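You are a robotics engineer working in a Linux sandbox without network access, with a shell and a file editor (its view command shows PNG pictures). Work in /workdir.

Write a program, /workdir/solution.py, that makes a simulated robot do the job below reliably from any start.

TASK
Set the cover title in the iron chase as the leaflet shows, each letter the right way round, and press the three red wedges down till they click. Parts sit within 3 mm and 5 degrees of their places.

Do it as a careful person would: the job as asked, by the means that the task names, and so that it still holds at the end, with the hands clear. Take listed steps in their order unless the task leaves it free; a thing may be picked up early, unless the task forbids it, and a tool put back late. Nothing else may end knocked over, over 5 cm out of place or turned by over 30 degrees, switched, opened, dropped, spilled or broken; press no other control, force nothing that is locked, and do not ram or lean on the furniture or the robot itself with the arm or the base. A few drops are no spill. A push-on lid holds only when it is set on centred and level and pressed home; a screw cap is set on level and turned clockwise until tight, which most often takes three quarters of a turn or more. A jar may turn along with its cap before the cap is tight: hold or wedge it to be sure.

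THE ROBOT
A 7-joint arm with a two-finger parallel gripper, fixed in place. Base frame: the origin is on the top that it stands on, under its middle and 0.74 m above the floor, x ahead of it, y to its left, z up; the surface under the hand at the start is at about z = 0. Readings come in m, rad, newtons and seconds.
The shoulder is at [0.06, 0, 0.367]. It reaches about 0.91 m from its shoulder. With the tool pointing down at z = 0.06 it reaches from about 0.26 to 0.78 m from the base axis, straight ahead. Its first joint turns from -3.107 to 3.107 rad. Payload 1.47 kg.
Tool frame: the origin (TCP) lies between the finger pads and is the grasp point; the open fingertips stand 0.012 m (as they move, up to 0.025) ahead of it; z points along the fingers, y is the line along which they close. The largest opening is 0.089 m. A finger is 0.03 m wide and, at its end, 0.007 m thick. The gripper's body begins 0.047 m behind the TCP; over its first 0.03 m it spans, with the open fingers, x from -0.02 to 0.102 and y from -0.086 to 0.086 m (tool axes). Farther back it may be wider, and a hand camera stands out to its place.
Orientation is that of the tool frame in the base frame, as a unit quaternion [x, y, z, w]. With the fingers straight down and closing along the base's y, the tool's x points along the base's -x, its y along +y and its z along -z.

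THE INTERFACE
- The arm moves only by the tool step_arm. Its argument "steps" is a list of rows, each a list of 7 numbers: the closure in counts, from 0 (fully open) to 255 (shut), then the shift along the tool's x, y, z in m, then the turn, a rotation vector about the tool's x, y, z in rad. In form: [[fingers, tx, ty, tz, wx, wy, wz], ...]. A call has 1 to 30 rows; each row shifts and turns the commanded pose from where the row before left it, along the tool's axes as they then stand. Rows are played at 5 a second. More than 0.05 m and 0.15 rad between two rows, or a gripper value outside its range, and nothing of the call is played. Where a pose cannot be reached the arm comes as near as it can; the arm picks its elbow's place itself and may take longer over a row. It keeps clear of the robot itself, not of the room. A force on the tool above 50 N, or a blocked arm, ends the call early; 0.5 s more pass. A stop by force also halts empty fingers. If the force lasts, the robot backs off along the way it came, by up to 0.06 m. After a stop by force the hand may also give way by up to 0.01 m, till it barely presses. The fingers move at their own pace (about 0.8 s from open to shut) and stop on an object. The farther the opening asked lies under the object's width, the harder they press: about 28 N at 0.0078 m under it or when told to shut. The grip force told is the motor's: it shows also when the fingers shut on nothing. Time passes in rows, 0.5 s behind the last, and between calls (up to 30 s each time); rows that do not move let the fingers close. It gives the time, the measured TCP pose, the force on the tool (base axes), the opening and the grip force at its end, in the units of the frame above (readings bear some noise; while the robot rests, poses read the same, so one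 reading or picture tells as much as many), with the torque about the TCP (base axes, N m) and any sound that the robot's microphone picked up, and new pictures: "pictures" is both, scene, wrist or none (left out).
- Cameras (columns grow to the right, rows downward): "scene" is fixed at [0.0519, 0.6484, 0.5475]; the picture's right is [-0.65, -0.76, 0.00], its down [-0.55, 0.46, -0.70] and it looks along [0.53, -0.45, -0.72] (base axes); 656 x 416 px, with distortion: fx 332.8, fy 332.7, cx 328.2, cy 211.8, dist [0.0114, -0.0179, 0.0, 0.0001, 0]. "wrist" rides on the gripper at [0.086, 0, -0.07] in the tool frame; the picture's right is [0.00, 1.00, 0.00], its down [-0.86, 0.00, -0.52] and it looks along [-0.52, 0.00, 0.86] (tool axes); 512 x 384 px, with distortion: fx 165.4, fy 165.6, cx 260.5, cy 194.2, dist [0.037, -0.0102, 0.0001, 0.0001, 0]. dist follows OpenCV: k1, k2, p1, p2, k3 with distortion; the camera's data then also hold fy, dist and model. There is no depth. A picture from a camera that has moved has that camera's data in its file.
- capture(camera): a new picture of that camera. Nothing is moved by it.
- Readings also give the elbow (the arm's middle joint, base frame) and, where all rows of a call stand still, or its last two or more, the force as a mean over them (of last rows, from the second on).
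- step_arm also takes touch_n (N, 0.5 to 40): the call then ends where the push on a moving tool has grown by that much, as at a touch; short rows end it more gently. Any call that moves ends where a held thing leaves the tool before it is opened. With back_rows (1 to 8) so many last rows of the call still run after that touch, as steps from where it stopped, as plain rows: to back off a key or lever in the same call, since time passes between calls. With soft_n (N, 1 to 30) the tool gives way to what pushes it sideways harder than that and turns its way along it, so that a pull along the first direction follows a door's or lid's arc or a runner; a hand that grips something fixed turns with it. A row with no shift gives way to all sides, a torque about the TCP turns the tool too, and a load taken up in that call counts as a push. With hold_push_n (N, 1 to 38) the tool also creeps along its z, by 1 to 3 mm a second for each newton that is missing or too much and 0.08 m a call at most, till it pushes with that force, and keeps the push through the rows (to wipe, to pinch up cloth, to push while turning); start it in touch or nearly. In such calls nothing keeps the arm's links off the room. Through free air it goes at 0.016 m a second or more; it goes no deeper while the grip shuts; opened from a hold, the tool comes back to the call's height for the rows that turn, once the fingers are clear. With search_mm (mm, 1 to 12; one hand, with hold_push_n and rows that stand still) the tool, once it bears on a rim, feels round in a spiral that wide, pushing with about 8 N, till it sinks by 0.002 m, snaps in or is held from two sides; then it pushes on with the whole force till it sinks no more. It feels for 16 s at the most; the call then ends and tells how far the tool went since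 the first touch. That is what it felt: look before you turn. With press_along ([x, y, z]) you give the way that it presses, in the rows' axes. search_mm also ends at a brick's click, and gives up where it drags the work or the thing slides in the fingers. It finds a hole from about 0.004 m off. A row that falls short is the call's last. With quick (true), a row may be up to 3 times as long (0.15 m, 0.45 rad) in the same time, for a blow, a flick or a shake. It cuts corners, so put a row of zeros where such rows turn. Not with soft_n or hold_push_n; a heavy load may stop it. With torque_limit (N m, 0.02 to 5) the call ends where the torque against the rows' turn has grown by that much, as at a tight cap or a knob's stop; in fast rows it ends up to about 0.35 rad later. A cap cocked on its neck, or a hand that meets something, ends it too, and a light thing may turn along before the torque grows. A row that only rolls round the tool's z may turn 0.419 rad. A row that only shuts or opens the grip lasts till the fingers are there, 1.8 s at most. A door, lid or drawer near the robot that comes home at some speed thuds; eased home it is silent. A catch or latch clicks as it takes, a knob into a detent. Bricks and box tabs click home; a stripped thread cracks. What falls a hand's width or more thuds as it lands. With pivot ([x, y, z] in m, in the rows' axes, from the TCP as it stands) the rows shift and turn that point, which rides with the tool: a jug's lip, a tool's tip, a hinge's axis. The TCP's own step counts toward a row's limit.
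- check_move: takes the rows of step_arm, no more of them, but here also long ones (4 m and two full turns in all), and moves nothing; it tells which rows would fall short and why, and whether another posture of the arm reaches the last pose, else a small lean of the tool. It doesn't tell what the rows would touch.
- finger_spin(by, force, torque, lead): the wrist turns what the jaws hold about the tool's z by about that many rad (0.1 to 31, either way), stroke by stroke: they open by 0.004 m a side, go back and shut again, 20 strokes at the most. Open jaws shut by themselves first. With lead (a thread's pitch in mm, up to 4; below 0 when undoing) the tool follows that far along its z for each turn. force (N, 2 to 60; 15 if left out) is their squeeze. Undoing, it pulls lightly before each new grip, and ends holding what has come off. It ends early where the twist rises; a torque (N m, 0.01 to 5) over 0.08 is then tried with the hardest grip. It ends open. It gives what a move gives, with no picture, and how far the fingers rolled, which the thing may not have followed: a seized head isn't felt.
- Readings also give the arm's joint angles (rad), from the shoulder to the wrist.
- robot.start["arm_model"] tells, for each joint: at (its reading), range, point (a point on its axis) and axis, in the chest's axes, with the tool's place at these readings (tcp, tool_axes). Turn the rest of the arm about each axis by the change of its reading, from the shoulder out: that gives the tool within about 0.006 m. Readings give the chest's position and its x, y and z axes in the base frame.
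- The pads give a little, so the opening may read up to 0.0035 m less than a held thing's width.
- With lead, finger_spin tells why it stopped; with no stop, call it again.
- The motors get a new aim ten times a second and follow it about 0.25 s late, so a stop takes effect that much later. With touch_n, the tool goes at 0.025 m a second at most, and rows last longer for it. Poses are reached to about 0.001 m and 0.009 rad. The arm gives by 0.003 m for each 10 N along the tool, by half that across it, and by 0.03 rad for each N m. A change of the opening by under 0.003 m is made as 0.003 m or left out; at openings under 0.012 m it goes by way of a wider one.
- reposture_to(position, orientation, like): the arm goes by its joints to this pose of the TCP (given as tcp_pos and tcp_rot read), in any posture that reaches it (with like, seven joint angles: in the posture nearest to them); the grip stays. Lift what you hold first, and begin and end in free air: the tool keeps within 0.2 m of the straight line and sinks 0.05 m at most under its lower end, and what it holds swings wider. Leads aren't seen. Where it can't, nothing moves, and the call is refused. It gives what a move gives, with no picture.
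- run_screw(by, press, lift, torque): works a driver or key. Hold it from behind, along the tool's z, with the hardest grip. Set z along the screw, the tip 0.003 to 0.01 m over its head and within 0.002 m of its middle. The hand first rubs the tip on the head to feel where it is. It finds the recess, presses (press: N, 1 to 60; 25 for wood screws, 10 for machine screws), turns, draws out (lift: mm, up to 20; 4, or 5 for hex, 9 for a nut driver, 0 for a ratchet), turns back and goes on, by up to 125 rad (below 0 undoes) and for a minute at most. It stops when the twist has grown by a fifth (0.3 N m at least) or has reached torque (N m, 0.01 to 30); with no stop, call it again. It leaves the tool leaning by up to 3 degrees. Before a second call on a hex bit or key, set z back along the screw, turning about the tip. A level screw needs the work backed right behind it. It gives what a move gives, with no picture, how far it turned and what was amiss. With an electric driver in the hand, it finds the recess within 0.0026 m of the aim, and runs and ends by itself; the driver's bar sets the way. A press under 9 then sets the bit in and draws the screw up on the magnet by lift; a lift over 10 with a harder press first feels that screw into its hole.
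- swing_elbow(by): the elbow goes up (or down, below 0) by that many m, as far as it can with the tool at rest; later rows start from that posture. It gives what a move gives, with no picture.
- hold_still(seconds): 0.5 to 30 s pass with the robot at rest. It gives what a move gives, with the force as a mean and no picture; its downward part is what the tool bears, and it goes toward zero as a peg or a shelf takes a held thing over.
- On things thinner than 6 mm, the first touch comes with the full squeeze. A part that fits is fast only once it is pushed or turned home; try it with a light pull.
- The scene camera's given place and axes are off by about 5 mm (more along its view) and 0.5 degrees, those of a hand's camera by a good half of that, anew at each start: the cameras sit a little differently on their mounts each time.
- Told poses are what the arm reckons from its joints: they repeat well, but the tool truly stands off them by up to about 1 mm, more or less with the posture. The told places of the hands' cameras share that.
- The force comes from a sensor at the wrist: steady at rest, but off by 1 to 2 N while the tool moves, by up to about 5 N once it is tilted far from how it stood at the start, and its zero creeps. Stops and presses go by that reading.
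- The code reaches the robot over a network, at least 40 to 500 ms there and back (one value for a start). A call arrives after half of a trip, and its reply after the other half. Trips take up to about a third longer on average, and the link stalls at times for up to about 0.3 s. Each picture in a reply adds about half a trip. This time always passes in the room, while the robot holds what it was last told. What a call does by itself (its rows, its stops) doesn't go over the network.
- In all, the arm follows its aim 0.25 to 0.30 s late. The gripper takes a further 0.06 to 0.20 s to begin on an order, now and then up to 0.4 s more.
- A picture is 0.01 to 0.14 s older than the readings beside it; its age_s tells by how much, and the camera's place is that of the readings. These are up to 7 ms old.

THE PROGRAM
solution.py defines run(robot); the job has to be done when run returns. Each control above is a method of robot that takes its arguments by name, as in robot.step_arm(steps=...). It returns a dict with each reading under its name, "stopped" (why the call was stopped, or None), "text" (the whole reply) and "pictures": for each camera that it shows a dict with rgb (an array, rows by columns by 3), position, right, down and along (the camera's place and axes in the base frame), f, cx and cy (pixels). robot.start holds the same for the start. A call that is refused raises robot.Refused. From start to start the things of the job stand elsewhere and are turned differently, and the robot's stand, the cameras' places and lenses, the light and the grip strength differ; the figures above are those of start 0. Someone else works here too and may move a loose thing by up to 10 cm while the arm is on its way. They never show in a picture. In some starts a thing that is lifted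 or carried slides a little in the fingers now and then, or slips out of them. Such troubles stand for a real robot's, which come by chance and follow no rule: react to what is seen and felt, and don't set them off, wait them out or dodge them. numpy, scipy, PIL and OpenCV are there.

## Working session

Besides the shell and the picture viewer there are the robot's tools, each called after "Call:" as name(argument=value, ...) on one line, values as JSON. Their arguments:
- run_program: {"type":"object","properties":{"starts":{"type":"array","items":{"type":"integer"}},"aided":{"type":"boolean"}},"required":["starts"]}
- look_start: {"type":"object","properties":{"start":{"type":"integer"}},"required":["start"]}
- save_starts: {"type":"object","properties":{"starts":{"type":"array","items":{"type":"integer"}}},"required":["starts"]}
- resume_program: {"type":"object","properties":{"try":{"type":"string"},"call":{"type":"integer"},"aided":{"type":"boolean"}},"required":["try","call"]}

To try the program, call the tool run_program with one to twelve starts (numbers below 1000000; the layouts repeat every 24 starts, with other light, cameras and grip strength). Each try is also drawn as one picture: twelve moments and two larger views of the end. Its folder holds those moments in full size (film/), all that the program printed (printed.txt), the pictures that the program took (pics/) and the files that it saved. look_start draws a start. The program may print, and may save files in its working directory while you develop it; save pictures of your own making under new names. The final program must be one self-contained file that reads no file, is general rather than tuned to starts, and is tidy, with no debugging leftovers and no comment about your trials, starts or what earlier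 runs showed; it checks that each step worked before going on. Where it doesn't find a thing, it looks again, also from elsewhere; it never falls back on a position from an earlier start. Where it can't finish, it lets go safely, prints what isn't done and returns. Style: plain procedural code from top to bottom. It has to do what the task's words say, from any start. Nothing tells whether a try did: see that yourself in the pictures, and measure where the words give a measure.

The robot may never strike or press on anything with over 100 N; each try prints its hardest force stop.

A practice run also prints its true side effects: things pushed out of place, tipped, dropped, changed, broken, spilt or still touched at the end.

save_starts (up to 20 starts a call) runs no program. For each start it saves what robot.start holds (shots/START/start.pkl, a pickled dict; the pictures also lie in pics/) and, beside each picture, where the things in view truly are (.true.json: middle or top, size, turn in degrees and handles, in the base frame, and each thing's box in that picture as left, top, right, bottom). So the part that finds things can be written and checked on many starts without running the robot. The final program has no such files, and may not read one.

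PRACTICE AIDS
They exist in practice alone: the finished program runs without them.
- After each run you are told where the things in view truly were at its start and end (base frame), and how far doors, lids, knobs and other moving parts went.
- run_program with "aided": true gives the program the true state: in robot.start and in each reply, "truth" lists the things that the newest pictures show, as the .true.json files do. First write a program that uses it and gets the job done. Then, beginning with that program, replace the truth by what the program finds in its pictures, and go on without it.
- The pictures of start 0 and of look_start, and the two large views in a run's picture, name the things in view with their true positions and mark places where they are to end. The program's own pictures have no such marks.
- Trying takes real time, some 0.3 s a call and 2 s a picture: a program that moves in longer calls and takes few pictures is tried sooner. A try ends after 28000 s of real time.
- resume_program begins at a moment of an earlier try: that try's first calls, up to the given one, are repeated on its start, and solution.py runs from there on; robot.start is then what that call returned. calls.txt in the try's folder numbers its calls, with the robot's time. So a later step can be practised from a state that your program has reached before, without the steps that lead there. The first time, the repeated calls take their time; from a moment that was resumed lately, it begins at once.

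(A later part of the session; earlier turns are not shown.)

Call:
run_program(starts=[25,26,27,28,29,30,31,32,33,34,35], aided=true)

```text
start 25: the program ran to its end; ended at 53 s after 19 calls; force stops 0; side effects: none; picture: runs/009_start25/film.png
truly, at the start (base frame, m): iron chase middle [0.3, 0.29, 0.014], turned -90.0 degrees; letter n block middle [0.435, 0.345, 0.018], turned 64.0 degrees; letter e block middle [0.458, 0.48, 0.018], turned 25.0 degrees; letter d block middle [0.315, 0.728, 0.018], turned 16.0 degrees; letter r block middle [0.474, 0.535, 0.018], turned -140.0 degrees; letter a block middle [0.204, 0.68, 0.018], turned -110.0 degrees; letter g block middle [0.471, 0.586, 0.018], turned -177.0 degrees; flower block middle [0.421, 0.295, 0.018], turned 112.0 degrees; letter y block middle [0.131, 0.583, 0.011], turned 162.0 degrees; letter r block middle [0.366, 0.455, 0.018], turned 172.0 degrees; letter a block middle [0.192, 0.735, 0.018], turned -103.0 degrees; letter i block middle [0.287, 0.509, 0.018], turned 170.0 degrees; letter d block middle [0.226, 0.416, 0.018], turned -91.0 degrees; flower block middle [0.156, 0.628, 0.018], turned 11.0 degrees; long bar middle [0.442, 0.04, 0.015], turned -119.0 degrees; long bar middle [0.262, 0.07, 0.015], turned -113.0 degrees
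truly, at the end (base frame, m): iron chase middle [0.3, 0.29, 0.014], turned -90.0 degrees; letter n block middle [0.435, 0.345, 0.018], turned 64.0 degrees; letter e block middle [0.458, 0.48, 0.018], turned 25.0 degrees; letter d block middle [0.315, 0.728, 0.018], turned 16.0 degrees; letter r block middle [0.474, 0.535, 0.018], turned -140.0 degrees; letter a block middle [0.204, 0.68, 0.018], turned -110.0 degrees; letter g block middle [0.471, 0.586, 0.018], turned -177.0 degrees; flower block middle [0.421, 0.295, 0.018], turned 112.0 degrees; letter y block middle [0.131, 0.583, 0.011], turned 162.0 degrees; letter r block middle [0.366, 0.455, 0.018], turned 172.0 degrees; letter a block middle [0.192, 0.735, 0.018], turned -103.0 degrees; letter i block middle [0.287, 0.509, 0.018], turned 170.0 degrees; letter d block middle [0.226, 0.416, 0.018], turned -91.0 degrees; flower block middle [0.156, 0.628, 0.018], turned 11.0 degrees; long bar middle [0.442, 0.04, 0.015], turned -119.0 degrees; long bar middle [0.262, 0.07, 0.015], turned -113.0 degrees

start 26: the program ran to its end; ended at 56 s after 19 calls; force stops 0; side effects: none; picture: runs/009_start26/film.png
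truly, at the start (base frame, m): iron chase middle [0.29, 0.206, 0.014], turned -91.0 degrees; letter n block middle [0.425, 0.1, 0.018], turned 116.0 degrees; letter e block middle [0.448, 0.462, 0.018], turned -59.0 degrees; letter d block middle [0.245, 0.625, 0.018], turned 3.0 degrees; letter r block middle [0.317, 0.613, 0.018], turned 67.0 degrees; letter a block middle [0.331, 0.341, 0.018], turned 26.0 degrees; letter g block middle [0.159, 0.418, 0.018], turned -113.0 degrees; flower block middle [0.176, 0.217, 0.018], turned 133.0 degrees; letter y block middle [0.16, 0.517, 0.018], turned 32.0 degrees; letter r block middle [0.198, 0.624, 0.018], turned 35.0 degrees; letter a block middle [0.157, 0.341, 0.018], turned -66.0 degrees; letter i block middle [0.379, 0.467, 0.018], turned 148.0 degrees; letter d block middle [0.356, 0.421, 0.018], turned -117.0 degrees; flower block middle [0.271, 0.34, 0.018], turned -178.0 degrees; long bar middle [0.474, -0.073, 0.015], turned -157.0 degrees; long bar middle [0.254, -0.01, 0.015], turned 64.0 degrees
truly, at the end (base frame, m): iron chase middle [0.29, 0.206, 0.014], turned -91.0 degrees; letter n block middle [0.425, 0.1, 0.018], turned 116.0 degrees; letter e block middle [0.448, 0.462, 0.018], turned -59.0 degrees; letter d block middle [0.245, 0.625, 0.018], turned 3.0 degrees; letter r block middle [0.317, 0.613, 0.018], turned 67.0 degrees; letter a block middle [0.331, 0.341, 0.018], turned 26.0 degrees; letter g block middle [0.159, 0.418, 0.018], turned -113.0 degrees; flower block middle [0.176, 0.217, 0.018], turned 133.0 degrees; letter y block middle [0.16, 0.517, 0.018], turned 32.0 degrees; letter r block middle [0.198, 0.624, 0.018], turned 35.0 degrees; letter a block middle [0.157,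 0.341, 0.018], turned -66.0 degrees; letter i block middle [0.379, 0.467, 0.018], turned 148.0 degrees; letter d block middle [0.356, 0.421, 0.018], turned -117.0 degrees; flower block middle [0.271, 0.34, 0.018], turned -178.0 degrees; long bar middle [0.474, -0.073, 0.015], turned -157.0 degrees; long bar middle [0.254, -0.01, 0.015], turned 64.0 degrees

start 27: the program ran to its end; ended at 57 s after 20 calls; force stops 0; side effects: none; picture: runs/009_start27/film.png
truly, at the start (base frame, m): iron chase middle [0.286, 0.302, 0.014], turned -89.0 degrees; letter n block middle [0.347, 0.469, 0.018], turned 98.0 degrees; letter e block middle [0.479, 0.562, 0.015], turned -69.0 degrees; letter d block middle [0.319, 0.545, 0.018], turned -143.0 degrees; letter r block middle [0.261, 0.506, 0.018], turned -81.0 degrees; letter a block middle [0.154, 0.749, 0.018], turned 17.0 degrees; letter g block middle [0.244, 0.446, 0.018], turned 83.0 degrees; flower block middle [0.34, 0.183, 0.018], turned 102.0 degrees; letter y block middle [0.252, 0.742, 0.018], turned -41.0 degrees; letter r block middle [0.199, 0.485, 0.018], turned 106.0 degrees; letter a block middle [0.447, 0.374, 0.018], turned -179.0 degrees; letter i block middle [0.377, 0.712, 0.018], turned -47.0 degrees; letter d block middle [0.217, 0.672, 0.018], turned -44.0 degrees; flower block middle [0.166, 0.358, 0.018], turned -90.0 degrees; long bar middle [0.416, 0.148, 0.015], turned 70.0 degrees; long bar middle [0.396, 0.034, 0.015], turned -20.0 degrees
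truly, at the end (base frame, m): iron chase middle [0.286, 0.302, 0.014], turned -89.0 degrees; letter n block middle [0.347, 0.469, 0.018], turned 98.0 degrees; letter e block middle [0.479, 0.562, 0.015], turned -69.0 degrees; letter d block middle [0.319, 0.545, 0.018], turned -143.0 degrees; letter r block middle [0.261, 0.506, 0.018], turned -81.0 degrees; letter a block middle [0.154, 0.749, 0.018], turned 17.0 degrees; letter g block middle [0.244, 0.446, 0.018], turned 83.0 degrees; flower block middle [0.34, 0.183, 0.018], turned 102.0 degrees; letter y block middle [0.252, 0.742, 0.018], turned -41.0 degrees; letter r block middle [0.199, 0.485, 0.018], turned 106.0 degrees; letter a block middle [0.447, 0.374, 0.018], turned -179.0 degrees; letter i block middle [0.377, 0.712, 0.018], turned -47.0 degrees; letter d block middle [0.217, 0.672, 0.018], turned -44.0 degrees; flower block middle [0.166, 0.358, 0.018], turned -90.0 degrees; long bar middle [0.416, 0.148, 0.015], turned 70.0 degrees; long bar middle [0.396, 0.034, 0.015], turned -20.0 degrees

start 28: the program ran to its end; ended at 61 s after 23 calls; force stops 0; side effects: none; picture: runs/009_start28/film.png
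truly, at the start (base frame, m): iron chase middle [0.3, 0.24, 0.014], turned -90.0 degrees; letter n block middle [0.403, 0.315, 0.018], turned -14.0 degrees; letter e block middle [0.264, 0.409, 0.018], turned -26.0 degrees; letter d block middle [0.48, 0.627, 0.018], turned -123.0 degrees; letter r block middle [0.174, 0.697, 0.016], turned 6.0 degrees; letter a block middle [0.452, 0.502, 0.018], turned 85.0 degrees; letter g block middle [0.148, 0.528, 0.016], turned -132.0 degrees; flower block middle [0.389, 0.712, 0.007], turned 63.0 degrees; letter y block middle [0.179, 0.297, 0.018], turned -9.0 degrees; letter r block middle [0.158, 0.463, 0.018], turned 86.0 degrees; letter a block middle [0.148, 0.349, 0.016], turned -70.0 degrees; letter i block middle [0.276, 0.655, 0.018], turned 10.0 degrees; letter d block middle [0.403, 0.449, 0.018], turned -149.0 degrees; flower block middle [0.208, 0.366, 0.018], turned -176.0 degrees; long bar middle [0.44, 0.102, 0.015], turned -114.0 degrees; long bar middle [0.491, -0.017, 0.015], turned 157.0 degrees
truly, at the end (base frame, m): iron chase middle [0.3, 0.24, 0.014], turned -90.0 degrees; letter n block middle [0.403, 0.315, 0.018], turned -14.0 degrees; letter d block middle [0.48, 0.627, 0.018], turned -123.0 degrees; letter r block middle [0.174, 0.697, 0.016], turned 6.0 degrees; letter a block middle [0.452, 0.502, 0.018], turned 85.0 degrees; letter g block middle [0.148, 0.528, 0.016], turned -132.0 degrees; flower block middle [0.389, 0.712, 0.007], turned 63.0 degrees; letter y block middle [0.179, 0.297, 0.018], turned -9.0 degrees; letter a block middle [0.148, 0.349, 0.016], turned -70.0 degrees; letter d block middle [0.403, 0.449, 0.018], turned -149.0 degrees; flower block middle [0.208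, 0.366, 0.018], turned -176.0 degrees; long bar middle [0.44, 0.102, 0.015], turned -114.0 degrees; long bar middle [0.491, -0.017, 0.015], turned 157.0 degrees; thin strip middle [0.365, 0.02, 0.015], turned -89.0 degrees; side bar middle [0.259, -0.096, 0.015], turned 157.0 degrees; short wedge middle [0.439, -0.121, 0.016], turned -135.0 degrees

start 29: the program ran to its end; ended at 59 s after 20 calls; force stops 0; side effects: none; picture: runs/009_start29/film.png
truly, at the start (base frame, m): iron chase middle [0.295, 0.296, 0.014], turned -90.0 degrees; letter n block middle [0.424, 0.329, 0.018], turned 38.0 degrees; letter e block middle [0.381, 0.722, 0.018], turned 132.0 degrees; letter d block middle [0.431, 0.382, 0.018], turned 116.0 degrees; letter r block middle [0.182, 0.418, 0.018], turned 134.0 degrees; letter a block middle [0.156, 0.524, 0.018], turned 97.0 degrees; letter g block middle [0.323, 0.703, 0.018], turned -30.0 degrees; flower block middle [0.497, 0.621, 0.007], turned 25.0 degrees; letter y block middle [0.15, 0.317, 0.018], turned -77.0 degrees; letter r block middle [0.153, 0.659, 0.018], turned -49.0 degrees; letter a block middle [0.201, 0.674, 0.018], turned 170.0 degrees; letter i block middle [0.303, 0.424, 0.018], turned 180.0 degrees; letter d block middle [0.312, 0.521, 0.018], turned -39.0 degrees; flower block middle [0.249, 0.45, 0.018], turned 130.0 degrees; long bar middle [0.286, 0.066, 0.015], turned 13.0 degrees; long bar middle [0.283, 0.163, 0.015], turned -178.0 degrees
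truly, at the end (base frame, m): iron chase middle [0.295, 0.296, 0.014], turned -90.0 degrees; letter n block middle [0.424, 0.329, 0.018], turned 38.0 degrees; letter e block middle [0.381, 0.722, 0.018], turned 132.0 degrees; letter d block middle [0.431, 0.382, 0.018], turned 116.0 degrees; letter r block middle [0.182, 0.418, 0.018], turned 134.0 degrees; letter a block middle [0.156, 0.524, 0.018], turned 97.0 degrees; letter g block middle [0.323, 0.703, 0.018], turned -30.0 degrees; flower block middle [0.497, 0.621, 0.007], turned 25.0 degrees; letter y block middle [0.15, 0.317, 0.018], turned -77.0 degrees; letter r block middle [0.153, 0.659, 0.018], turned -49.0 degrees; letter a block middle [0.201, 0.674, 0.018], turned 170.0 degrees; letter i block middle [0.303, 0.424, 0.018], turned 180.0 degrees; letter d block middle [0.312, 0.521, 0.018], turned -39.0 degrees; flower block middle [0.249, 0.45, 0.018], turned 130.0 degrees; long bar middle [0.286, 0.066, 0.015], turned 13.0 degrees; long bar middle [0.283, 0.163, 0.015], turned -178.0 degrees

start 30: the program ran to its end; ended at 51 s after 19 calls; force stops 0; side effects: none; picture: runs/009_start30/film.png
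truly, at the start (base frame, m): iron chase middle [0.319, 0.18, 0.014], turned -3.0 degrees; letter n block middle [0.453, 0.335, 0.018], turned -135.0 degrees; letter e block middle [0.467, 0.401, 0.018], turned -2.0 degrees; letter d block middle [0.433, 0.464, 0.018], turned -35.0 degrees; letter r block middle [0.23, 0.623, 0.018], turned 29.0 degrees; letter a block middle [0.361, 0.447, 0.018], turned -105.0 degrees; letter g block middle [0.332, 0.32, 0.018], turned 22.0 degrees; flower block middle [0.291, 0.428, 0.018], turned 57.0 degrees; letter y block middle [0.188, 0.31, 0.018], turned 133.0 degrees; letter r block middle [0.178, 0.58, 0.018], turned 18.0 degrees; letter a block middle [0.327, 0.643, 0.018], turned -130.0 degrees; letter i block middle [0.428, 0.387, 0.018], turned 131.0 degrees; letter d block middle [0.204, 0.53, 0.018], turned -149.0 degrees; flower block middle [0.268, 0.329, 0.018], turned 28.0 degrees; long bar middle [0.326, -0.117, 0.015], turned -175.0 degrees; long bar middle [0.403, -0.031, 0.015], turned 126.0 degrees
truly, at the end (base frame, m): iron chase middle [0.319, 0.18, 0.014], turned -3.0 degrees; letter n block middle [0.453, 0.335, 0.018], turned -135.0 degrees; letter e block middle [0.467, 0.401, 0.018], turned -2.0 degrees; letter d block middle [0.433, 0.464, 0.018], turned -35.0 degrees; letter r block middle [0.23, 0.623, 0.018], turned 29.0 degrees; letter a block middle [0.361, 0.447, 0.018], turned -105.0 degrees; letter g block middle [0.332, 0.32, 0.018], turned 22.0 degrees; flower block middle [0.291, 0.428, 0.018], turned 57.0 degrees; letter y block middle [0.188, 0.31, 0.018], turned 133.0 degrees; letter r block middle [0.178, 0.58, 0.018], turned 18.0 degrees; letter a block middle [0.327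, 0.643, 0.018], turned -130.0 degrees; letter i block middle [0.428, 0.387, 0.018], turned 131.0 degrees; letter d block middle [0.204, 0.53, 0.018], turned -149.0 degrees; flower block middle [0.268, 0.329, 0.018], turned 28.0 degrees; long bar middle [0.326, -0.117, 0.015], turned -175.0 degrees; long bar middle [0.403, -0.031, 0.015], turned 126.0 degrees

start 31: the program ran to its end; ended at 62 s after 21 calls; force stops 0; side effects: none; picture: runs/009_start31/film.png
truly, at the start (base frame, m): iron chase middle [0.289, 0.224, 0.014], turned 8.0 degrees; letter n block middle [0.441, 0.405, 0.018], turned 26.0 degrees; letter e block middle [0.192, 0.552, 0.018], turned 67.0 degrees; letter d block middle [0.33, 0.546, 0.018], turned 74.0 degrees; letter r block middle [0.295, 0.657, 0.018], turned 159.0 degrees; letter a block middle [0.341, 0.386, 0.018], turned -2.0 degrees; letter g block middle [0.373, 0.443, 0.018], turned 111.0 degrees; flower block middle [0.385, 0.557, 0.018], turned -170.0 degrees; letter y block middle [0.148, 0.608, 0.018], turned 111.0 degrees; letter r block middle [0.291, 0.393, 0.018], turned -103.0 degrees; letter a block middle [0.208, 0.406, 0.018], turned 53.0 degrees; letter i block middle [0.456, 0.596, 0.018], turned 166.0 degrees; letter d block middle [0.214, 0.677, 0.018], turned 165.0 degrees; flower block middle [0.443, 0.208, 0.018], turned -168.0 degrees; long bar middle [0.201, -0.13, 0.015], turned 88.0 degrees; long bar middle [0.236, 0.064, 0.015], turned 36.0 degrees
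truly, at the end (base frame, m): iron chase middle [0.289, 0.224, 0.014], turned 8.0 degrees; letter n block middle [0.441, 0.405, 0.018], turned 26.0 degrees; letter e block middle [0.192, 0.552, 0.018], turned 67.0 degrees; letter d block middle [0.33, 0.546, 0.018], turned 74.0 degrees; letter r block middle [0.295, 0.657, 0.018], turned 159.0 degrees; letter a block middle [0.341, 0.386, 0.018], turned -2.0 degrees; letter g block middle [0.373, 0.443, 0.018], turned 111.0 degrees; flower block middle [0.385, 0.557, 0.018], turned -170.0 degrees; letter y block middle [0.148, 0.608, 0.018], turned 111.0 degrees; letter r block middle [0.291, 0.393, 0.018], turned -103.0 degrees; letter a block middle [0.208, 0.406, 0.018], turned 53.0 degrees; letter i block middle [0.456, 0.596, 0.018], turned 166.0 degrees; letter d block middle [0.214, 0.677, 0.018], turned 165.0 degrees; long bar middle [0.201, -0.13, 0.015], turned 88.0 degrees; long bar middle [0.236, 0.064, 0.015], turned 36.0 degrees; long wedge middle [0.245, -0.168, 0.016], turned 18.0 degrees

start 32: the program ran to its end; ended at 54 s after 21 calls; force stops 0; side effects: none; picture: runs/009_start32/film.png
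truly, at the start (base frame, m): iron chase middle [0.3, 0.29, 0.014], turned -90.0 degrees; letter n block middle [0.176, 0.407, 0.018], turned -150.0 degrees; letter e block middle [0.293, 0.526, 0.018], turned 157.0 degrees; letter d block middle [0.409, 0.386, 0.018], turned -102.0 degrees; letter r block middle [0.352, 0.636, 0.018], turned -82.0 degrees; letter a block middle [0.467, 0.598, 0.018], turned 120.0 degrees; letter g block middle [0.158, 0.591, 0.018], turned 173.0 degrees; flower block middle [0.398, 0.221, 0.018], turned -176.0 degrees; letter y block middle [0.339, 0.457, 0.018], turned -121.0 degrees; letter r block middle [0.261, 0.419, 0.018], turned 177.0 degrees; letter a block middle [0.161, 0.485, 0.018], turned 144.0 degrees; letter i block middle [0.388, 0.483, 0.018], turned 14.0 degrees; letter d block middle [0.239, 0.603, 0.018], turned -28.0 degrees; flower block middle [0.358, 0.148, 0.018], turned 108.0 degrees; long bar middle [0.452, 0.097, 0.015], turned 73.0 degrees; long bar middle [0.3, 0.061, 0.015], turned 101.0 degrees
truly, at the end (base frame, m): iron chase middle [0.3, 0.29, 0.014], turned -90.0 degrees; letter n block middle [0.176, 0.407, 0.018], turned -150.0 degrees; letter e block middle [0.293, 0.526, 0.018], turned 157.0 degrees; letter d block middle [0.409, 0.386, 0.018], turned -102.0 degrees; letter r block middle [0.352, 0.636, 0.018], turned -82.0 degrees; letter a block middle [0.467, 0.598, 0.018], turned 120.0 degrees; letter g block middle [0.158, 0.591, 0.018], turned 173.0 degrees; flower block middle [0.398, 0.221, 0.018], turned -176.0 degrees; letter y block middle [0.339, 0.457, 0.018], turned -121.0 degrees; letter r block middle [0.261, 0.419, 0.018], turned 177.0 degrees; letter a block middle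 [0.161, 0.485, 0.018], turned 144.0 degrees; letter i block middle [0.388, 0.483, 0.018], turned 14.0 degrees; letter d block middle [0.239, 0.603, 0.018], turned -28.0 degrees; flower block middle [0.358, 0.148, 0.018], turned 108.0 degrees; long bar middle [0.452, 0.097, 0.015], turned 73.0 degrees; side bar middle [0.16, 0.317, 0.015], turned -39.0 degrees

start 33: the program ran to its end; ended at 54 s after 20 calls; force stops 0; side effects: none; picture: runs/009_start33/film.png
truly, at the start (base frame, m): iron chase middle [0.296, 0.266, 0.014], turned -90.0 degrees; letter n block middle [0.189, 0.594, 0.018], turned -63.0 degrees; letter e block middle [0.429, 0.317, 0.018], turned 99.0 degrees; letter d block middle [0.314, 0.707, 0.018], turned 23.0 degrees; letter r block middle [0.167, 0.652, 0.018], turned -64.0 degrees; letter a block middle [0.415, 0.423, 0.018], turned 163.0 degrees; letter g block middle [0.407, 0.499, 0.018], turned -114.0 degrees; flower block middle [0.426, 0.374, 0.018], turned -38.0 degrees; letter y block middle [0.392, 0.709, 0.018], turned 51.0 degrees; letter r block middle [0.183, 0.362, 0.018], turned -106.0 degrees; letter a block middle [0.233, 0.742, 0.012], turned 85.0 degrees; letter i block middle [0.414, 0.606, 0.018], turned 88.0 degrees; letter d block middle [0.316, 0.466, 0.018], turned -41.0 degrees; flower block middle [0.431, 0.569, 0.018], turned -106.0 degrees; long bar middle [0.398, 0.217, 0.015], turned 97.0 degrees; long bar middle [0.39, 0.117, 0.015], turned 11.0 degrees
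truly, at the end (base frame, m): iron chase middle [0.296, 0.266, 0.014], turned -90.0 degrees; letter n block middle [0.189, 0.594, 0.018], turned -63.0 degrees; letter e block middle [0.429, 0.317, 0.018], turned 99.0 degrees; letter d block middle [0.314, 0.707, 0.018], turned 23.0 degrees; letter r block middle [0.167, 0.652, 0.018], turned -64.0 degrees; letter a block middle [0.415, 0.423, 0.018], turned 163.0 degrees; letter g block middle [0.407, 0.499, 0.018], turned -114.0 degrees; flower block middle [0.426, 0.374, 0.018], turned -38.0 degrees; letter y block middle [0.392, 0.709, 0.018], turned 51.0 degrees; letter r block middle [0.183, 0.362, 0.018], turned -106.0 degrees; letter a block middle [0.233, 0.742, 0.012], turned 85.0 degrees; letter i block middle [0.414, 0.606, 0.018], turned 88.0 degrees; letter d block middle [0.316, 0.466, 0.018], turned -41.0 degrees; flower block middle [0.431, 0.569, 0.018], turned -106.0 degrees; long bar middle [0.398, 0.217, 0.015], turned 97.0 degrees; long bar middle [0.39, 0.117, 0.015], turned 11.0 degrees

start 34: the program ran to its end; ended at 60 s after 21 calls; force stops 0; side effects: none; picture: runs/009_start34/film.png
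truly, at the start (base frame, m): iron chase middle [0.291, 0.257, 0.014], turned -90.0 degrees; letter n block middle [0.441, 0.255, 0.018], turned 87.0 degrees; letter e block middle [0.155, 0.524, 0.018], turned -59.0 degrees; letter d block middle [0.468, 0.626, 0.018], turned -107.0 degrees; letter r block middle [0.333, 0.486, 0.018], turned -15.0 degrees; letter a block middle [0.402, 0.35, 0.018], turned -78.0 degrees; letter g block middle [0.447, 0.506, 0.018], turned -71.0 degrees; flower block middle [0.251, 0.124, 0.018], turned -141.0 degrees; letter y block middle [0.2, 0.394, 0.018], turned 46.0 degrees; letter r block middle [0.207, 0.687, 0.018], turned 151.0 degrees; letter a block middle [0.347, 0.387, 0.018], turned -139.0 degrees; letter i block middle [0.294, 0.684, 0.018], turned -51.0 degrees; letter d block middle [0.394, 0.3, 0.018], turned -174.0 degrees; flower block middle [0.331, 0.526, 0.018], turned -81.0 degrees; long bar middle [0.368, 0.068, 0.015], turned -141.0 degrees; long bar middle [0.196, -0.057, 0.015], turned -96.0 degrees
truly, at the end (base frame, m): iron chase middle [0.291, 0.257, 0.014], turned -90.0 degrees; letter n block middle [0.441, 0.255, 0.018], turned 87.0 degrees; letter e block middle [0.155, 0.524, 0.018], turned -59.0 degrees; letter d block middle [0.468, 0.626, 0.018], turned -107.0 degrees; letter r block middle [0.333, 0.486, 0.018], turned -15.0 degrees; letter a block middle [0.402, 0.35, 0.018], turned -78.0 degrees; letter g block middle [0.447, 0.506, 0.018], turned -71.0 degrees; flower block middle [0.251, 0.124, 0.018], turned -141.0 degrees; letter y block middle [0.2, 0.394, 0.018], turned 46.0 degrees; letter r block middle [0.207, 0.687, 0.018], turned 151.0 degrees; letter a block middle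 [0.347, 0.387, 0.018], turned -139.0 degrees; letter i block middle [0.294, 0.684, 0.018], turned -51.0 degrees; letter d block middle [0.394, 0.3, 0.018], turned -174.0 degrees; flower block middle [0.331, 0.526, 0.018], turned -81.0 degrees; long bar middle [0.368, 0.068, 0.015], turned -141.0 degrees; long bar middle [0.196, -0.057, 0.015], turned -96.0 degrees

start 35: the program ran to its end; ended at 56 s after 21 calls; force stops 0; side effects: none; picture: runs/009_start35/film.png
truly, at the start (base frame, m): iron chase middle [0.291, 0.205, 0.014], turned -91.0 degrees; letter n block middle [0.405, 0.396, 0.018], turned 108.0 degrees; letter e block middle [0.401, 0.225, 0.018], turned 174.0 degrees; letter d block middle [0.263, 0.358, 0.018], turned 87.0 degrees; letter r block middle [0.455, 0.526, 0.018], turned 154.0 degrees; letter a block middle [0.42, 0.446, 0.018], turned -174.0 degrees; letter g block middle [0.146, 0.458, 0.017], turned -150.0 degrees; flower block middle [0.292, 0.555, 0.018], turned -21.0 degrees; letter y block middle [0.333, 0.634, 0.018], turned -55.0 degrees; letter r block middle [0.481, 0.58, 0.018], turned -94.0 degrees; letter a block middle [0.347, 0.586, 0.018], turned 86.0 degrees; letter i block middle [0.219, 0.631, 0.018], turned -96.0 degrees; letter d block middle [0.26, 0.449, 0.018], turned -149.0 degrees; flower block middle [0.489, 0.425, 0.016], turned 100.0 degrees; long bar middle [0.436, -0.118, 0.015], turned 28.0 degrees; long bar middle [0.297, -0.015, 0.015], turned -93.0 degrees
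truly, at the end (base frame, m): iron chase middle [0.291, 0.205, 0.014], turned -91.0 degrees; letter n block middle [0.405, 0.396, 0.018], turned 108.0 degrees; letter e block middle [0.401, 0.225, 0.018], turned 174.0 degrees; letter d block middle [0.263, 0.358, 0.018], turned 87.0 degrees; letter r block middle [0.455, 0.526, 0.018], turned 154.0 degrees; letter a block middle [0.42, 0.446, 0.018], turned -174.0 degrees; letter g block middle [0.146, 0.458, 0.017], turned -150.0 degrees; flower block middle [0.292, 0.555, 0.018], turned -21.0 degrees; letter y block middle [0.333, 0.634, 0.018], turned -55.0 degrees; letter r block middle [0.481, 0.58, 0.018], turned -94.0 degrees; letter a block middle [0.347, 0.586, 0.018], turned 86.0 degrees; letter i block middle [0.219, 0.631, 0.018], turned -96.0 degrees; letter d block middle [0.26, 0.449, 0.018], turned -149.0 degrees; flower block middle [0.489, 0.425, 0.016], turned 100.0 degrees; long bar middle [0.436, -0.118, 0.015], turned 28.0 degrees; long bar middle [0.297, -0.015, 0.015], turned -93.0 degrees
```

```bash
cd /workdir
cat runs/009_*/log.txt | grep -c TROUBLE; cat runs/009_*/printed.txt | head
```

```text
0
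```

Call:
run_program(starts=[36,37,38,39,41,42,43,44,45,46,47], aided=true)

```text
start 36: the program ran to its end; ended at 51 s after 19 calls; force stops 0; side effects: none; picture: runs/010_start36/film.png
truly, at the start (base frame, m): iron chase middle [0.326, 0.225, 0.014], turned -87.0 degrees; letter n block middle [0.435, 0.651, 0.018], turned 178.0 degrees; letter e block middle [0.444, 0.366, 0.018], turned -7.0 degrees; letter d block middle [0.229, 0.397, 0.018], turned -37.0 degrees; letter r block middle [0.437, 0.43, 0.018], turned 126.0 degrees; letter a block middle [0.144, 0.454, 0.015], turned -105.0 degrees; letter g block middle [0.376, 0.649, 0.018], turned -73.0 degrees; flower block middle [0.355, 0.564, 0.018], turned 149.0 degrees; letter y block middle [0.198, 0.329, 0.018], turned -59.0 degrees; letter r block middle [0.292, 0.409, 0.018], turned 130.0 degrees; letter a block middle [0.355, 0.487, 0.018], turned 52.0 degrees; letter i block middle [0.339, 0.376, 0.018], turned -41.0 degrees; letter d block middle [0.181, 0.566, 0.018], turned -158.0 degrees; flower block middle [0.311, 0.687, 0.018], turned 0.0 degrees; long bar middle [0.42, 0.02, 0.015], turned -87.0 degrees; long bar middle [0.333, -0.024, 0.015], turned -70.0 degrees
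truly, at the end (base frame, m): iron chase middle [0.326, 0.225, 0.014], turned -87.0 degrees; letter n block middle [0.435, 0.651, 0.018], turned 178.0 degrees; letter e block middle [0.444, 0.366, 0.018], turned -7.0 degrees; letter d block middle [0.229, 0.397, 0.018], turned -37.0 degrees; letter r block middle [0.437, 0.43, 0.018], turned 126.0 degrees; letter a block middle [0.144, 0.454, 0.015], turned -105.0 degrees; letter g block middle [0.376, 0.649, 0.018], turned -73.0 degrees; flower block middle [0.355, 0.564, 0.018], turned 149.0 degrees; letter y block middle [0.185, 0.276, 0.018], turned -57.0 degrees; letter r block middle [0.292, 0.409, 0.018], turned 130.0 degrees; letter a block middle [0.355, 0.487, 0.018], turned 52.0 degrees; letter i block middle [0.339, 0.376, 0.018], turned -41.0 degrees; letter d block middle [0.181, 0.566, 0.018], turned -158.0 degrees; flower block middle [0.311, 0.687, 0.018], turned 0.0 degrees; long bar middle [0.42, 0.02, 0.015], turned -87.0 degrees; long bar middle [0.333, -0.024, 0.015], turned -70.0 degrees

start 37: the program ran to its end; ended at 60 s after 21 calls; force stops 0; side effects: none; picture: runs/010_start37/film.png
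truly, at the start (base frame, m): iron chase middle [0.325, 0.247, 0.014], turned -162.0 degrees; letter n block middle [0.377, 0.597, 0.018], turned -144.0 degrees; letter e block middle [0.203, 0.388, 0.018], turned -84.0 degrees; letter d block middle [0.212, 0.624, 0.018], turned 117.0 degrees; letter r block middle [0.129, 0.643, 0.011], turned 173.0 degrees; letter a block middle [0.457, 0.391, 0.018], turned 12.0 degrees; letter g block middle [0.199, 0.484, 0.018], turned -111.0 degrees; flower block middle [0.346, 0.398, 0.018], turned -20.0 degrees; letter y block middle [0.193, 0.73, 0.018], turned -157.0 degrees; letter r block middle [0.455, 0.706, 0.018], turned 147.0 degrees; letter a block middle [0.337, 0.518, 0.018], turned 27.0 degrees; letter i block middle [0.27, 0.471, 0.018], turned 5.0 degrees; letter d block middle [0.143, 0.363, 0.015], turned 54.0 degrees; flower block middle [0.169, 0.565, 0.018], turned -49.0 degrees; long bar middle [0.467, -0.01, 0.015], turned -114.0 degrees; long bar middle [0.307, -0.037, 0.015], turned 7.0 degrees
truly, at the end (base frame, m): iron chase middle [0.325, 0.247, 0.014], turned -162.0 degrees; letter n block middle [0.377, 0.597, 0.018], turned -144.0 degrees; letter e block middle [0.203, 0.388, 0.018], turned -84.0 degrees; letter d block middle [0.212, 0.624, 0.018], turned 117.0 degrees; letter r block middle [0.129, 0.643, 0.011], turned 173.0 degrees; letter a block middle [0.457, 0.391, 0.018], turned 12.0 degrees; letter g block middle [0.199, 0.484, 0.018], turned -111.0 degrees; flower block middle [0.346, 0.398, 0.018], turned -20.0 degrees; letter y block middle [0.193, 0.73, 0.018], turned -157.0 degrees; letter r block middle [0.455, 0.706, 0.018], turned 147.0 degrees; letter a block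 middle [0.337, 0.518, 0.018], turned 27.0 degrees; letter i block middle [0.27, 0.471, 0.018], turned 5.0 degrees; letter d block middle [0.143, 0.363, 0.015], turned 54.0 degrees; flower block middle [0.169, 0.565, 0.018], turned -49.0 degrees; long bar middle [0.467, -0.01, 0.015], turned -114.0 degrees; long bar middle [0.307, -0.037, 0.015], turned 7.0 degrees

start 38: the program ran to its end; ended at 56 s after 19 calls; force stops 0; side effects: none; picture: runs/010_start38/film.png
truly, at the start (base frame, m): iron chase middle [0.288, 0.299, 0.014], turned -4.0 degrees; letter n block middle [0.341, 0.476, 0.018], turned -58.0 degrees; letter e block middle [0.407, 0.168, 0.018], turned -124.0 degrees; letter d block middle [0.144, 0.384, 0.015], turned 46.0 degrees; letter r block middle [0.345, 0.715, 0.018], turned -118.0 degrees; letter a block middle [0.17, 0.711, 0.018], turned 154.0 degrees; letter g block middle [0.32, 0.649, 0.018], turned 179.0 degrees; flower block middle [0.428, 0.365, 0.018], turned 70.0 degrees; letter y block middle [0.282, 0.705, 0.018], turned -26.0 degrees; letter r block middle [0.161, 0.477, 0.018], turned -12.0 degrees; letter a block middle [0.279, 0.503, 0.018], turned -84.0 degrees; letter i block middle [0.418, 0.31, 0.018], turned -24.0 degrees; letter d block middle [0.216, 0.42, 0.018], turned -42.0 degrees; flower block middle [0.183, 0.651, 0.018], turned 61.0 degrees; long bar middle [0.453, -0.005, 0.015], turned -24.0 degrees; long bar middle [0.341, 0.067, 0.015], turned 89.0 degrees
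truly, at the end (base frame, m): iron chase middle [0.288, 0.299, 0.014], turned -4.0 degrees; letter n block middle [0.341, 0.476, 0.018], turned -58.0 degrees; letter e block middle [0.407, 0.168, 0.018], turned -124.0 degrees; letter d block middle [0.144, 0.384, 0.015], turned 46.0 degrees; letter r block middle [0.345, 0.715, 0.018], turned -118.0 degrees; letter a block middle [0.17, 0.711, 0.018], turned 154.0 degrees; letter g block middle [0.32, 0.649, 0.018], turned 179.0 degrees; flower block middle [0.428, 0.365, 0.018], turned 70.0 degrees; letter y block middle [0.282, 0.705, 0.018], turned -26.0 degrees; letter r block middle [0.161, 0.477, 0.018], turned -12.0 degrees; letter a block middle [0.279, 0.503, 0.018], turned -84.0 degrees; letter i block middle [0.418, 0.31, 0.018], turned -24.0 degrees; letter d block middle [0.216, 0.42, 0.018], turned -42.0 degrees; flower block middle [0.183, 0.651, 0.018], turned 61.0 degrees; long bar middle [0.453, -0.005, 0.015], turned -24.0 degrees; long bar middle [0.341, 0.067, 0.015], turned 89.0 degrees

start 39: the program ran to its end; ended at 51 s after 25 calls; force stops 0; side effects: none; picture: runs/010_start39/film.png
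truly, at the start (base frame, m): iron chase middle [0.3, 0.19, 0.014], turned -90.0 degrees; letter n block middle [0.191, 0.291, 0.018], turned 7.0 degrees; letter e block middle [0.437, 0.144, 0.018], turned 148.0 degrees; letter d block middle [0.229, 0.485, 0.018], turned 120.0 degrees; letter r block middle [0.415, 0.364, 0.018], turned 174.0 degrees; letter a block middle [0.449, 0.241, 0.018], turned 141.0 degrees; letter g block middle [0.132, 0.519, 0.011], turned 178.0 degrees; flower block middle [0.3, 0.449, 0.018], turned -4.0 degrees; letter y block middle [0.247, 0.61, 0.018], turned 153.0 degrees; letter r block middle [0.144, 0.434, 0.015], turned -37.0 degrees; letter a block middle [0.423, 0.46, 0.018], turned -165.0 degrees; letter i block middle [0.295, 0.326, 0.018], turned -147.0 degrees; letter d block middle [0.147, 0.588, 0.016], turned 139.0 degrees; flower block middle [0.37, 0.493, 0.018], turned -162.0 degrees; long bar middle [0.426, -0.278, 0.008], turned 176.0 degrees; long bar middle [0.145, 0.249, 0.009], turned 90.0 degrees
truly, at the end (base frame, m): iron chase middle [0.3, 0.19, 0.014], turned -90.0 degrees; letter n block middle [0.191, 0.291, 0.018], turned 7.0 degrees; letter e block middle [0.437, 0.144, 0.018], turned 148.0 degrees; letter d block middle [0.229, 0.485, 0.018], turned 120.0 degrees; letter r block middle [0.415, 0.364, 0.018], turned 174.0 degrees; letter a block middle [0.449, 0.241, 0.018], turned 141.0 degrees; letter g block middle [0.132, 0.519, 0.011], turned 178.0 degrees; flower block middle [0.3, 0.449, 0.018], turned -4.0 degrees; letter y block middle [0.247, 0.61, 0.018], turned 153.0 degrees; letter r block middle [0.087, 0.396, 0.012], turned -42.0 degrees; letter a block middle [0.423, 0.46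, 0.018], turned -165.0 degrees; letter i block middle [0.295, 0.326, 0.018], turned -147.0 degrees; letter d block middle [0.147, 0.588, 0.016], turned 139.0 degrees; flower block middle [0.37, 0.493, 0.018], turned -162.0 degrees; long bar middle [0.426, -0.278, 0.008], turned 176.0 degrees; long bar middle [0.145, 0.249, 0.009], turned 90.0 degrees

start 41: the program ran to its end; ended at 64 s after 25 calls; force stops 0; side effects: none; picture: runs/010_start41/film.png
truly, at the start (base frame, m): iron chase middle [0.378, 0.083, 0.014], turned -35.0 degrees; letter n block middle [0.675, 0.309, 0.018], turned 171.0 degrees; letter e block middle [0.607, -0.027, 0.018], turned -22.0 degrees; letter d block middle [0.495, -0.116, 0.018], turned -26.0 degrees; letter r block middle [0.556, 0.25, 0.018], turned 81.0 degrees; letter a block middle [0.608, 0.402, 0.017], turned 79.0 degrees; letter g block middle [0.793, 0.186, 0.018], turned -8.0 degrees; flower block middle [0.7, 0.08, 0.018], turned 132.0 degrees; letter y block middle [0.398, -0.129, 0.018], turned -121.0 degrees; letter r block middle [0.458, 0.185, 0.018], turned -162.0 degrees; letter a block middle [0.545, -0.055, 0.018], turned 64.0 degrees; letter i block middle [0.764, 0.062, 0.006], turned -73.0 degrees; letter d block middle [0.686, 0.194, 0.018], turned 118.0 degrees; flower block middle [0.723, 0.039, 0.016], turned 73.0 degrees; long bar middle [0.304, -0.381, 0.008], turned 45.0 degrees; long bar middle [0.262, -0.221, 0.015], turned 24.0 degrees
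truly, at the end (base frame, m): iron chase middle [0.378, 0.083, 0.014], turned -35.0 degrees; letter n block middle [0.675, 0.309, 0.018], turned 171.0 degrees; letter e block middle [0.607, -0.027, 0.018], turned -22.0 degrees; letter d block middle [0.495, -0.116, 0.018], turned -26.0 degrees; letter r block middle [0.556, 0.25, 0.018], turned 81.0 degrees; letter a block middle [0.608, 0.402, 0.017], turned 79.0 degrees; letter g block middle [0.793, 0.186, 0.018], turned -8.0 degrees; flower block middle [0.7, 0.08, 0.018], turned 132.0 degrees; letter y block middle [0.398, -0.129, 0.018], turned -121.0 degrees; letter r block middle [0.458, 0.185, 0.018], turned -162.0 degrees; letter a block middle [0.545, -0.055, 0.018], turned 64.0 degrees; letter i block middle [0.764, 0.062, 0.006], turned -73.0 degrees; letter d block middle [0.686, 0.194, 0.018], turned 118.0 degrees; flower block middle [0.723, 0.039, 0.016], turned 73.0 degrees; long bar middle [0.304, -0.381, 0.008], turned 45.0 degrees; long bar middle [0.262, -0.221, 0.015], turned 24.0 degrees

start 42: the program ran to its end; ended at 63 s after 23 calls; force stops 0; side effects: none; picture: runs/010_start42/film.png
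truly, at the start (base frame, m): iron chase middle [0.37, -0.073, 0.014], turned 133.0 degrees; letter n block middle [0.664, 0.11, 0.018], turned 121.0 degrees; letter e block middle [0.547, 0.063, 0.018], turned -109.0 degrees; letter d block middle [0.544, -0.089, 0.018], turned -121.0 degrees; letter r block middle [0.725, 0.344, 0.011], turned -140.0 degrees; letter a block middle [0.631, 0.348, 0.018], turned 62.0 degrees; letter g block middle [0.669, 0.39, 0.015], turned -72.0 degrees; flower block middle [0.751, 0.25, 0.018], turned 120.0 degrees; letter y block middle [0.585, 0.127, 0.018], turned 123.0 degrees; letter r block middle [0.646, 0.25, 0.018], turned 110.0 degrees; letter a block middle [0.323, 0.097, 0.018], turned 50.0 degrees; letter i block middle [0.418, 0.179, 0.018], turned -134.0 degrees; letter d block middle [0.752, 0.102, 0.018], turned -81.0 degrees; flower block middle [0.472, 0.122, 0.018], turned 13.0 degrees; long bar middle [0.16, -0.29, 0.015], turned 168.0 degrees; long bar middle [0.238, -0.243, 0.015], turned -66.0 degrees
truly, at the end (base frame, m): iron chase middle [0.37, -0.073, 0.014], turned 133.0 degrees; letter n block middle [0.664, 0.11, 0.018], turned 121.0 degrees; letter e block middle [0.547, 0.063, 0.018], turned -109.0 degrees; letter d block middle [0.544, -0.089, 0.018], turned -121.0 degrees; letter r block middle [0.725, 0.344, 0.011], turned -140.0 degrees; letter a block middle [0.631, 0.348, 0.018], turned 62.0 degrees; letter g block middle [0.669, 0.39, 0.015], turned -72.0 degrees; flower block middle [0.751, 0.25, 0.018], turned 120.0 degrees; letter y block middle [0.585, 0.127, 0.018], turned 123.0 degrees; letter r block middle [0.646, 0.25, 0.018], turned 110.0 degrees; letter a block middle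 [0.323, 0.097, 0.018], turned 50.0 degrees; letter i block middle [0.418, 0.179, 0.018], turned -134.0 degrees; letter d block middle [0.752, 0.102, 0.018], turned -81.0 degrees; flower block middle [0.472, 0.122, 0.018], turned 13.0 degrees; long bar middle [0.16, -0.29, 0.015], turned 168.0 degrees; long bar middle [0.238, -0.243, 0.015], turned -66.0 degrees

start 43: the program ran to its end; ended at 53 s after 20 calls; force stops 0; side effects: none; picture: runs/010_start43/film.png
truly, at the start (base frame, m): iron chase middle [0.34, -0.3, 0.014], turned -180.0 degrees; letter n block middle [0.577, -0.386, 0.018], turned 174.0 degrees; letter e block middle [0.658, -0.405, 0.018], turned 11.0 degrees; letter d block middle [0.561, -0.32, 0.018], turned -106.0 degrees; letter r block middle [0.457, -0.176, 0.018], turned -157.0 degrees; letter a block middle [0.392, -0.162, 0.018], turned -73.0 degrees; letter g block middle [0.75, -0.342, 0.018], turned -139.0 degrees; flower block middle [0.304, -0.464, 0.018], turned 55.0 degrees; letter y block middle [0.667, -0.475, 0.018], turned -65.0 degrees; letter r block middle [0.749, -0.186, 0.018], turned -173.0 degrees; letter a block middle [0.697, -0.361, 0.018], turned 90.0 degrees; letter i block middle [0.592, -0.478, 0.018], turned 131.0 degrees; letter d block middle [0.66, -0.147, 0.016], turned 19.0 degrees; flower block middle [0.708, -0.282, 0.018], turned -141.0 degrees; long bar middle [-0.09, -0.418, 0.015], turned 108.0 degrees; long bar middle [0.022, -0.468, 0.015], turned 88.0 degrees
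truly, at the end (base frame, m): iron chase middle [0.34, -0.3, 0.014], turned -180.0 degrees; letter n block middle [0.577, -0.386, 0.018], turned 174.0 degrees; letter e block middle [0.658, -0.405, 0.018], turned 11.0 degrees; letter d block middle [0.561, -0.32, 0.018], turned -106.0 degrees; letter r block middle [0.457, -0.176, 0.018], turned -157.0 degrees; letter a block middle [0.392, -0.162, 0.018], turned -73.0 degrees; letter g block middle [0.75, -0.342, 0.018], turned -139.0 degrees; flower block middle [0.304, -0.464, 0.018], turned 55.0 degrees; letter y block middle [0.667, -0.475, 0.018], turned -65.0 degrees; letter r block middle [0.749, -0.186, 0.018], turned -173.0 degrees; letter a block middle [0.697, -0.361, 0.018], turned 90.0 degrees; letter i block middle [0.592, -0.478, 0.018], turned 131.0 degrees; letter d block middle [0.66, -0.147, 0.016], turned 19.0 degrees; flower block middle [0.708, -0.282, 0.018], turned -141.0 degrees; long bar middle [-0.09, -0.418, 0.015], turned 108.0 degrees; long bar middle [0.022, -0.468, 0.015], turned 88.0 degrees

start 44: the program ran to its end; ended at 60 s after 20 calls; force stops 0; side effects: none; picture: runs/010_start44/film.png
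truly, at the start (base frame, m): iron chase middle [0.3, 0.29, 0.014], turned -90.0 degrees; letter n block middle [0.156, 0.626, 0.018], turned 69.0 degrees; letter e block middle [0.168, 0.327, 0.018], turned 18.0 degrees; letter d block middle [0.412, 0.456, 0.018], turned -175.0 degrees; letter r block middle [0.344, 0.511, 0.018], turned -12.0 degrees; letter a block middle [0.459, 0.291, 0.018], turned -69.0 degrees; letter g block middle [0.33, 0.629, 0.018], turned -173.0 degrees; flower block middle [0.431, 0.203, 0.018], turned -116.0 degrees; letter y block middle [0.415, 0.597, 0.018], turned 62.0 degrees; letter r block middle [0.278, 0.471, 0.018], turned 62.0 degrees; letter a block middle [0.145, 0.438, 0.015], turned 121.0 degrees; letter i block middle [0.43, 0.403, 0.018], turned 127.0 degrees; letter d block middle [0.139, 0.526, 0.012], turned -5.0 degrees; flower block middle [0.197, 0.443, 0.018], turned -111.0 degrees; long bar middle [0.386, -0.024, 0.015], turned 172.0 degrees; long bar middle [0.31, 0.07, 0.015], turned -92.0 degrees
truly, at the end (base frame, m): iron chase middle [0.3, 0.29, 0.014], turned -90.0 degrees; letter n block middle [0.156, 0.626, 0.018], turned 69.0 degrees; letter e block middle [0.168, 0.327, 0.018], turned 18.0 degrees; letter d block middle [0.412, 0.456, 0.018], turned -175.0 degrees; letter r block middle [0.344, 0.511, 0.018], turned -12.0 degrees; letter a block middle [0.459, 0.291, 0.018], turned -69.0 degrees; letter g block middle [0.33, 0.629, 0.018], turned -173.0 degrees; flower block middle [0.431, 0.203, 0.018], turned -116.0 degrees; letter y block middle [0.415, 0.597, 0.018], turned 62.0 degrees; letter r block middle [0.278, 0.471, 0.018], turned 62.0 degrees; letter a block middle [0.145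, 0.438, 0.015], turned 121.0 degrees; letter i block middle [0.43, 0.403, 0.018], turned 127.0 degrees; letter d block middle [0.139, 0.526, 0.012], turned -5.0 degrees; flower block middle [0.197, 0.443, 0.018], turned -111.0 degrees; long bar middle [0.386, -0.024, 0.015], turned 172.0 degrees; long bar middle [0.31, 0.07, 0.015], turned -92.0 degrees

start 45: the program ran to its end; ended at 55 s after 23 calls; force stops 0; side effects: none; picture: runs/010_start45/film.png
truly, at the start (base frame, m): iron chase middle [0.368, -0.04, 0.014], turned -136.0 degrees; letter n block middle [0.514, -0.035, 0.018], turned 128.0 degrees; letter e block middle [0.49, -0.126, 0.018], turned -174.0 degrees; letter d block middle [0.613, 0.094, 0.018], turned 110.0 degrees; letter r block middle [0.466, 0.27, 0.015], turned 139.0 degrees; letter a block middle [0.554, 0.05, 0.018], turned -146.0 degrees; letter g block middle [0.44, 0.133, 0.018], turned 16.0 degrees; flower block middle [0.405, -0.201, 0.018], turned -158.0 degrees; letter y block middle [0.554, -0.064, 0.018], turned -149.0 degrees; letter r block middle [0.452, 0.222, 0.018], turned 135.0 degrees; letter a block middle [0.539, 0.286, 0.018], turned 11.0 degrees; letter i block middle [0.527, 0.213, 0.018], turned 107.0 degrees; letter d block middle [0.62, 0.308, 0.018], turned 28.0 degrees; flower block middle [0.706, 0.242, 0.018], turned -87.0 degrees; long bar middle [0.257, -0.421, 0.014], turned -176.0 degrees; long bar middle [0.218, -0.201, 0.015], turned -137.0 degrees
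truly, at the end (base frame, m): iron chase middle [0.368, -0.04, 0.014], turned -136.0 degrees; letter n block middle [0.514, -0.035, 0.018], turned 128.0 degrees; letter e block middle [0.49, -0.126, 0.018], turned -174.0 degrees; letter d block middle [0.613, 0.094, 0.018], turned 110.0 degrees; letter r block middle [0.466, 0.27, 0.015], turned 139.0 degrees; letter a block middle [0.554, 0.05, 0.018], turned -146.0 degrees; letter g block middle [0.44, 0.133, 0.018], turned 16.0 degrees; flower block middle [0.405, -0.201, 0.018], turned -158.0 degrees; letter y block middle [0.554, -0.064, 0.018], turned -149.0 degrees; letter r block middle [0.452, 0.222, 0.018], turned 135.0 degrees; letter a block middle [0.539, 0.286, 0.018], turned 11.0 degrees; letter i block middle [0.527, 0.213, 0.018], turned 107.0 degrees; letter d block middle [0.62, 0.308, 0.018], turned 28.0 degrees; flower block middle [0.706, 0.242, 0.018], turned -87.0 degrees; long bar middle [0.257, -0.421, 0.014], turned -176.0 degrees; long bar middle [0.218, -0.201, 0.015], turned -137.0 degrees
TROUBLE survey a pose is out of reach

start 46: the program ran to its end; ended at 54 s after 23 calls; force stops 0; side effects: none; picture: runs/010_start46/film.png
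truly, at the start (base frame, m): iron chase middle [0.239, 0.342, 0.014], turned -11.0 degrees; letter n block middle [0.297, 0.5, 0.018], turned -11.0 degrees; letter e block middle [0.168, 0.69, 0.018], turned 105.0 degrees; letter d block middle [0.436, 0.215, 0.018], turned -18.0 degrees; letter r block middle [0.438, 0.713, 0.018], turned 130.0 degrees; letter a block middle [0.219, 0.699, 0.018], turned -99.0 degrees; letter g block middle [0.267, 0.549, 0.018], turned -81.0 degrees; flower block middle [0.464, 0.398, 0.018], turned -109.0 degrees; letter y block middle [0.149, 0.561, 0.016], turned -28.0 degrees; letter r block middle [0.431, 0.524, 0.018], turned 174.0 degrees; letter a block middle [0.271, 0.711, 0.018], turned 78.0 degrees; letter i block middle [0.135, 0.613, 0.006], turned 167.0 degrees; letter d block middle [0.355, 0.545, 0.018], turned -24.0 degrees; flower block middle [0.232, 0.205, 0.018], turned -161.0 degrees; long bar middle [0.34, 0.06, 0.015], turned -54.0 degrees; long bar middle [0.198, 0.116, 0.015], turned 93.0 degrees
truly, at the end (base frame, m): iron chase middle [0.239, 0.342, 0.014], turned -11.0 degrees; letter n block middle [0.297, 0.5, 0.018], turned -11.0 degrees; letter e block middle [0.168, 0.69, 0.018], turned 105.0 degrees; letter d block middle [0.436, 0.215, 0.018], turned -18.0 degrees; letter r block middle [0.438, 0.713, 0.018], turned 130.0 degrees; letter a block middle [0.219, 0.699, 0.018], turned -99.0 degrees; letter g block middle [0.267, 0.549, 0.018], turned -81.0 degrees; flower block middle [0.464, 0.398, 0.018], turned -109.0 degrees; letter y block middle [0.149, 0.561, 0.016], turned -28.0 degrees; letter r block middle [0.431, 0.524, 0.018], turned 174.0 degrees; letter a block middle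 [0.271, 0.711, 0.018], turned 78.0 degrees; letter i block middle [0.135, 0.613, 0.006], turned 167.0 degrees; letter d block middle [0.355, 0.545, 0.018], turned -24.0 degrees; flower block middle [0.232, 0.205, 0.018], turned -161.0 degrees; long bar middle [0.198, 0.116, 0.015], turned 93.0 degrees; thin strip middle [0.44, -0.103, 0.015], turned -180.0 degrees

start 47: the program ran to its end; ended at 59 s after 21 calls; force stops 0; side effects: none; picture: runs/010_start47/film.png
truly, at the start (base frame, m): iron chase middle [0.3, 0.34, 0.014], turned -90.0 degrees; letter n block middle [0.434, 0.336, 0.018], turned 52.0 degrees; letter e block middle [0.167, 0.554, 0.018], turned 17.0 degrees; letter d block middle [0.424, 0.622, 0.018], turned 32.0 degrees; letter r block middle [0.379, 0.764, 0.018], turned 16.0 degrees; letter a block middle [0.264, 0.547, 0.018], turned 131.0 degrees; letter g block middle [0.325, 0.742, 0.018], turned 144.0 degrees; flower block middle [0.161, 0.639, 0.018], turned 122.0 degrees; letter y block middle [0.16, 0.684, 0.018], turned -68.0 degrees; letter r block middle [0.306, 0.692, 0.018], turned 70.0 degrees; letter a block middle [0.432, 0.503, 0.018], turned 59.0 degrees; letter i block middle [0.146, 0.752, 0.015], turned 56.0 degrees; letter d block middle [0.464, 0.422, 0.018], turned -97.0 degrees; flower block middle [0.292, 0.214, 0.018], turned 120.0 degrees; long bar middle [0.41, 0.178, 0.015], turned -95.0 degrees; long bar middle [0.149, 0.351, 0.015], turned -152.0 degrees
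truly, at the end (base frame, m): iron chase middle [0.3, 0.34, 0.014], turned -90.0 degrees; letter n block middle [0.434, 0.336, 0.018], turned 52.0 degrees; letter e block middle [0.167, 0.554, 0.018], turned 17.0 degrees; letter d block middle [0.424, 0.622, 0.018], turned 32.0 degrees; letter r block middle [0.379, 0.764, 0.018], turned 16.0 degrees; letter a block middle [0.247, 0.486, 0.018], turned 130.0 degrees; letter g block middle [0.325, 0.742, 0.018], turned 144.0 degrees; flower block middle [0.161, 0.639, 0.018], turned 122.0 degrees; letter y block middle [0.16, 0.684, 0.018], turned -68.0 degrees; letter r block middle [0.306, 0.692, 0.018], turned 70.0 degrees; letter a block middle [0.432, 0.503, 0.018], turned 59.0 degrees; letter i block middle [0.146, 0.752, 0.015], turned 56.0 degrees; letter d block middle [0.464, 0.422, 0.018], turned -97.0 degrees; flower block middle [0.292, 0.214, 0.018], turned 120.0 degrees; long bar middle [0.41, 0.178, 0.015], turned -95.0 degrees; long bar middle [0.149, 0.351, 0.015], turned -152.0 degrees
```

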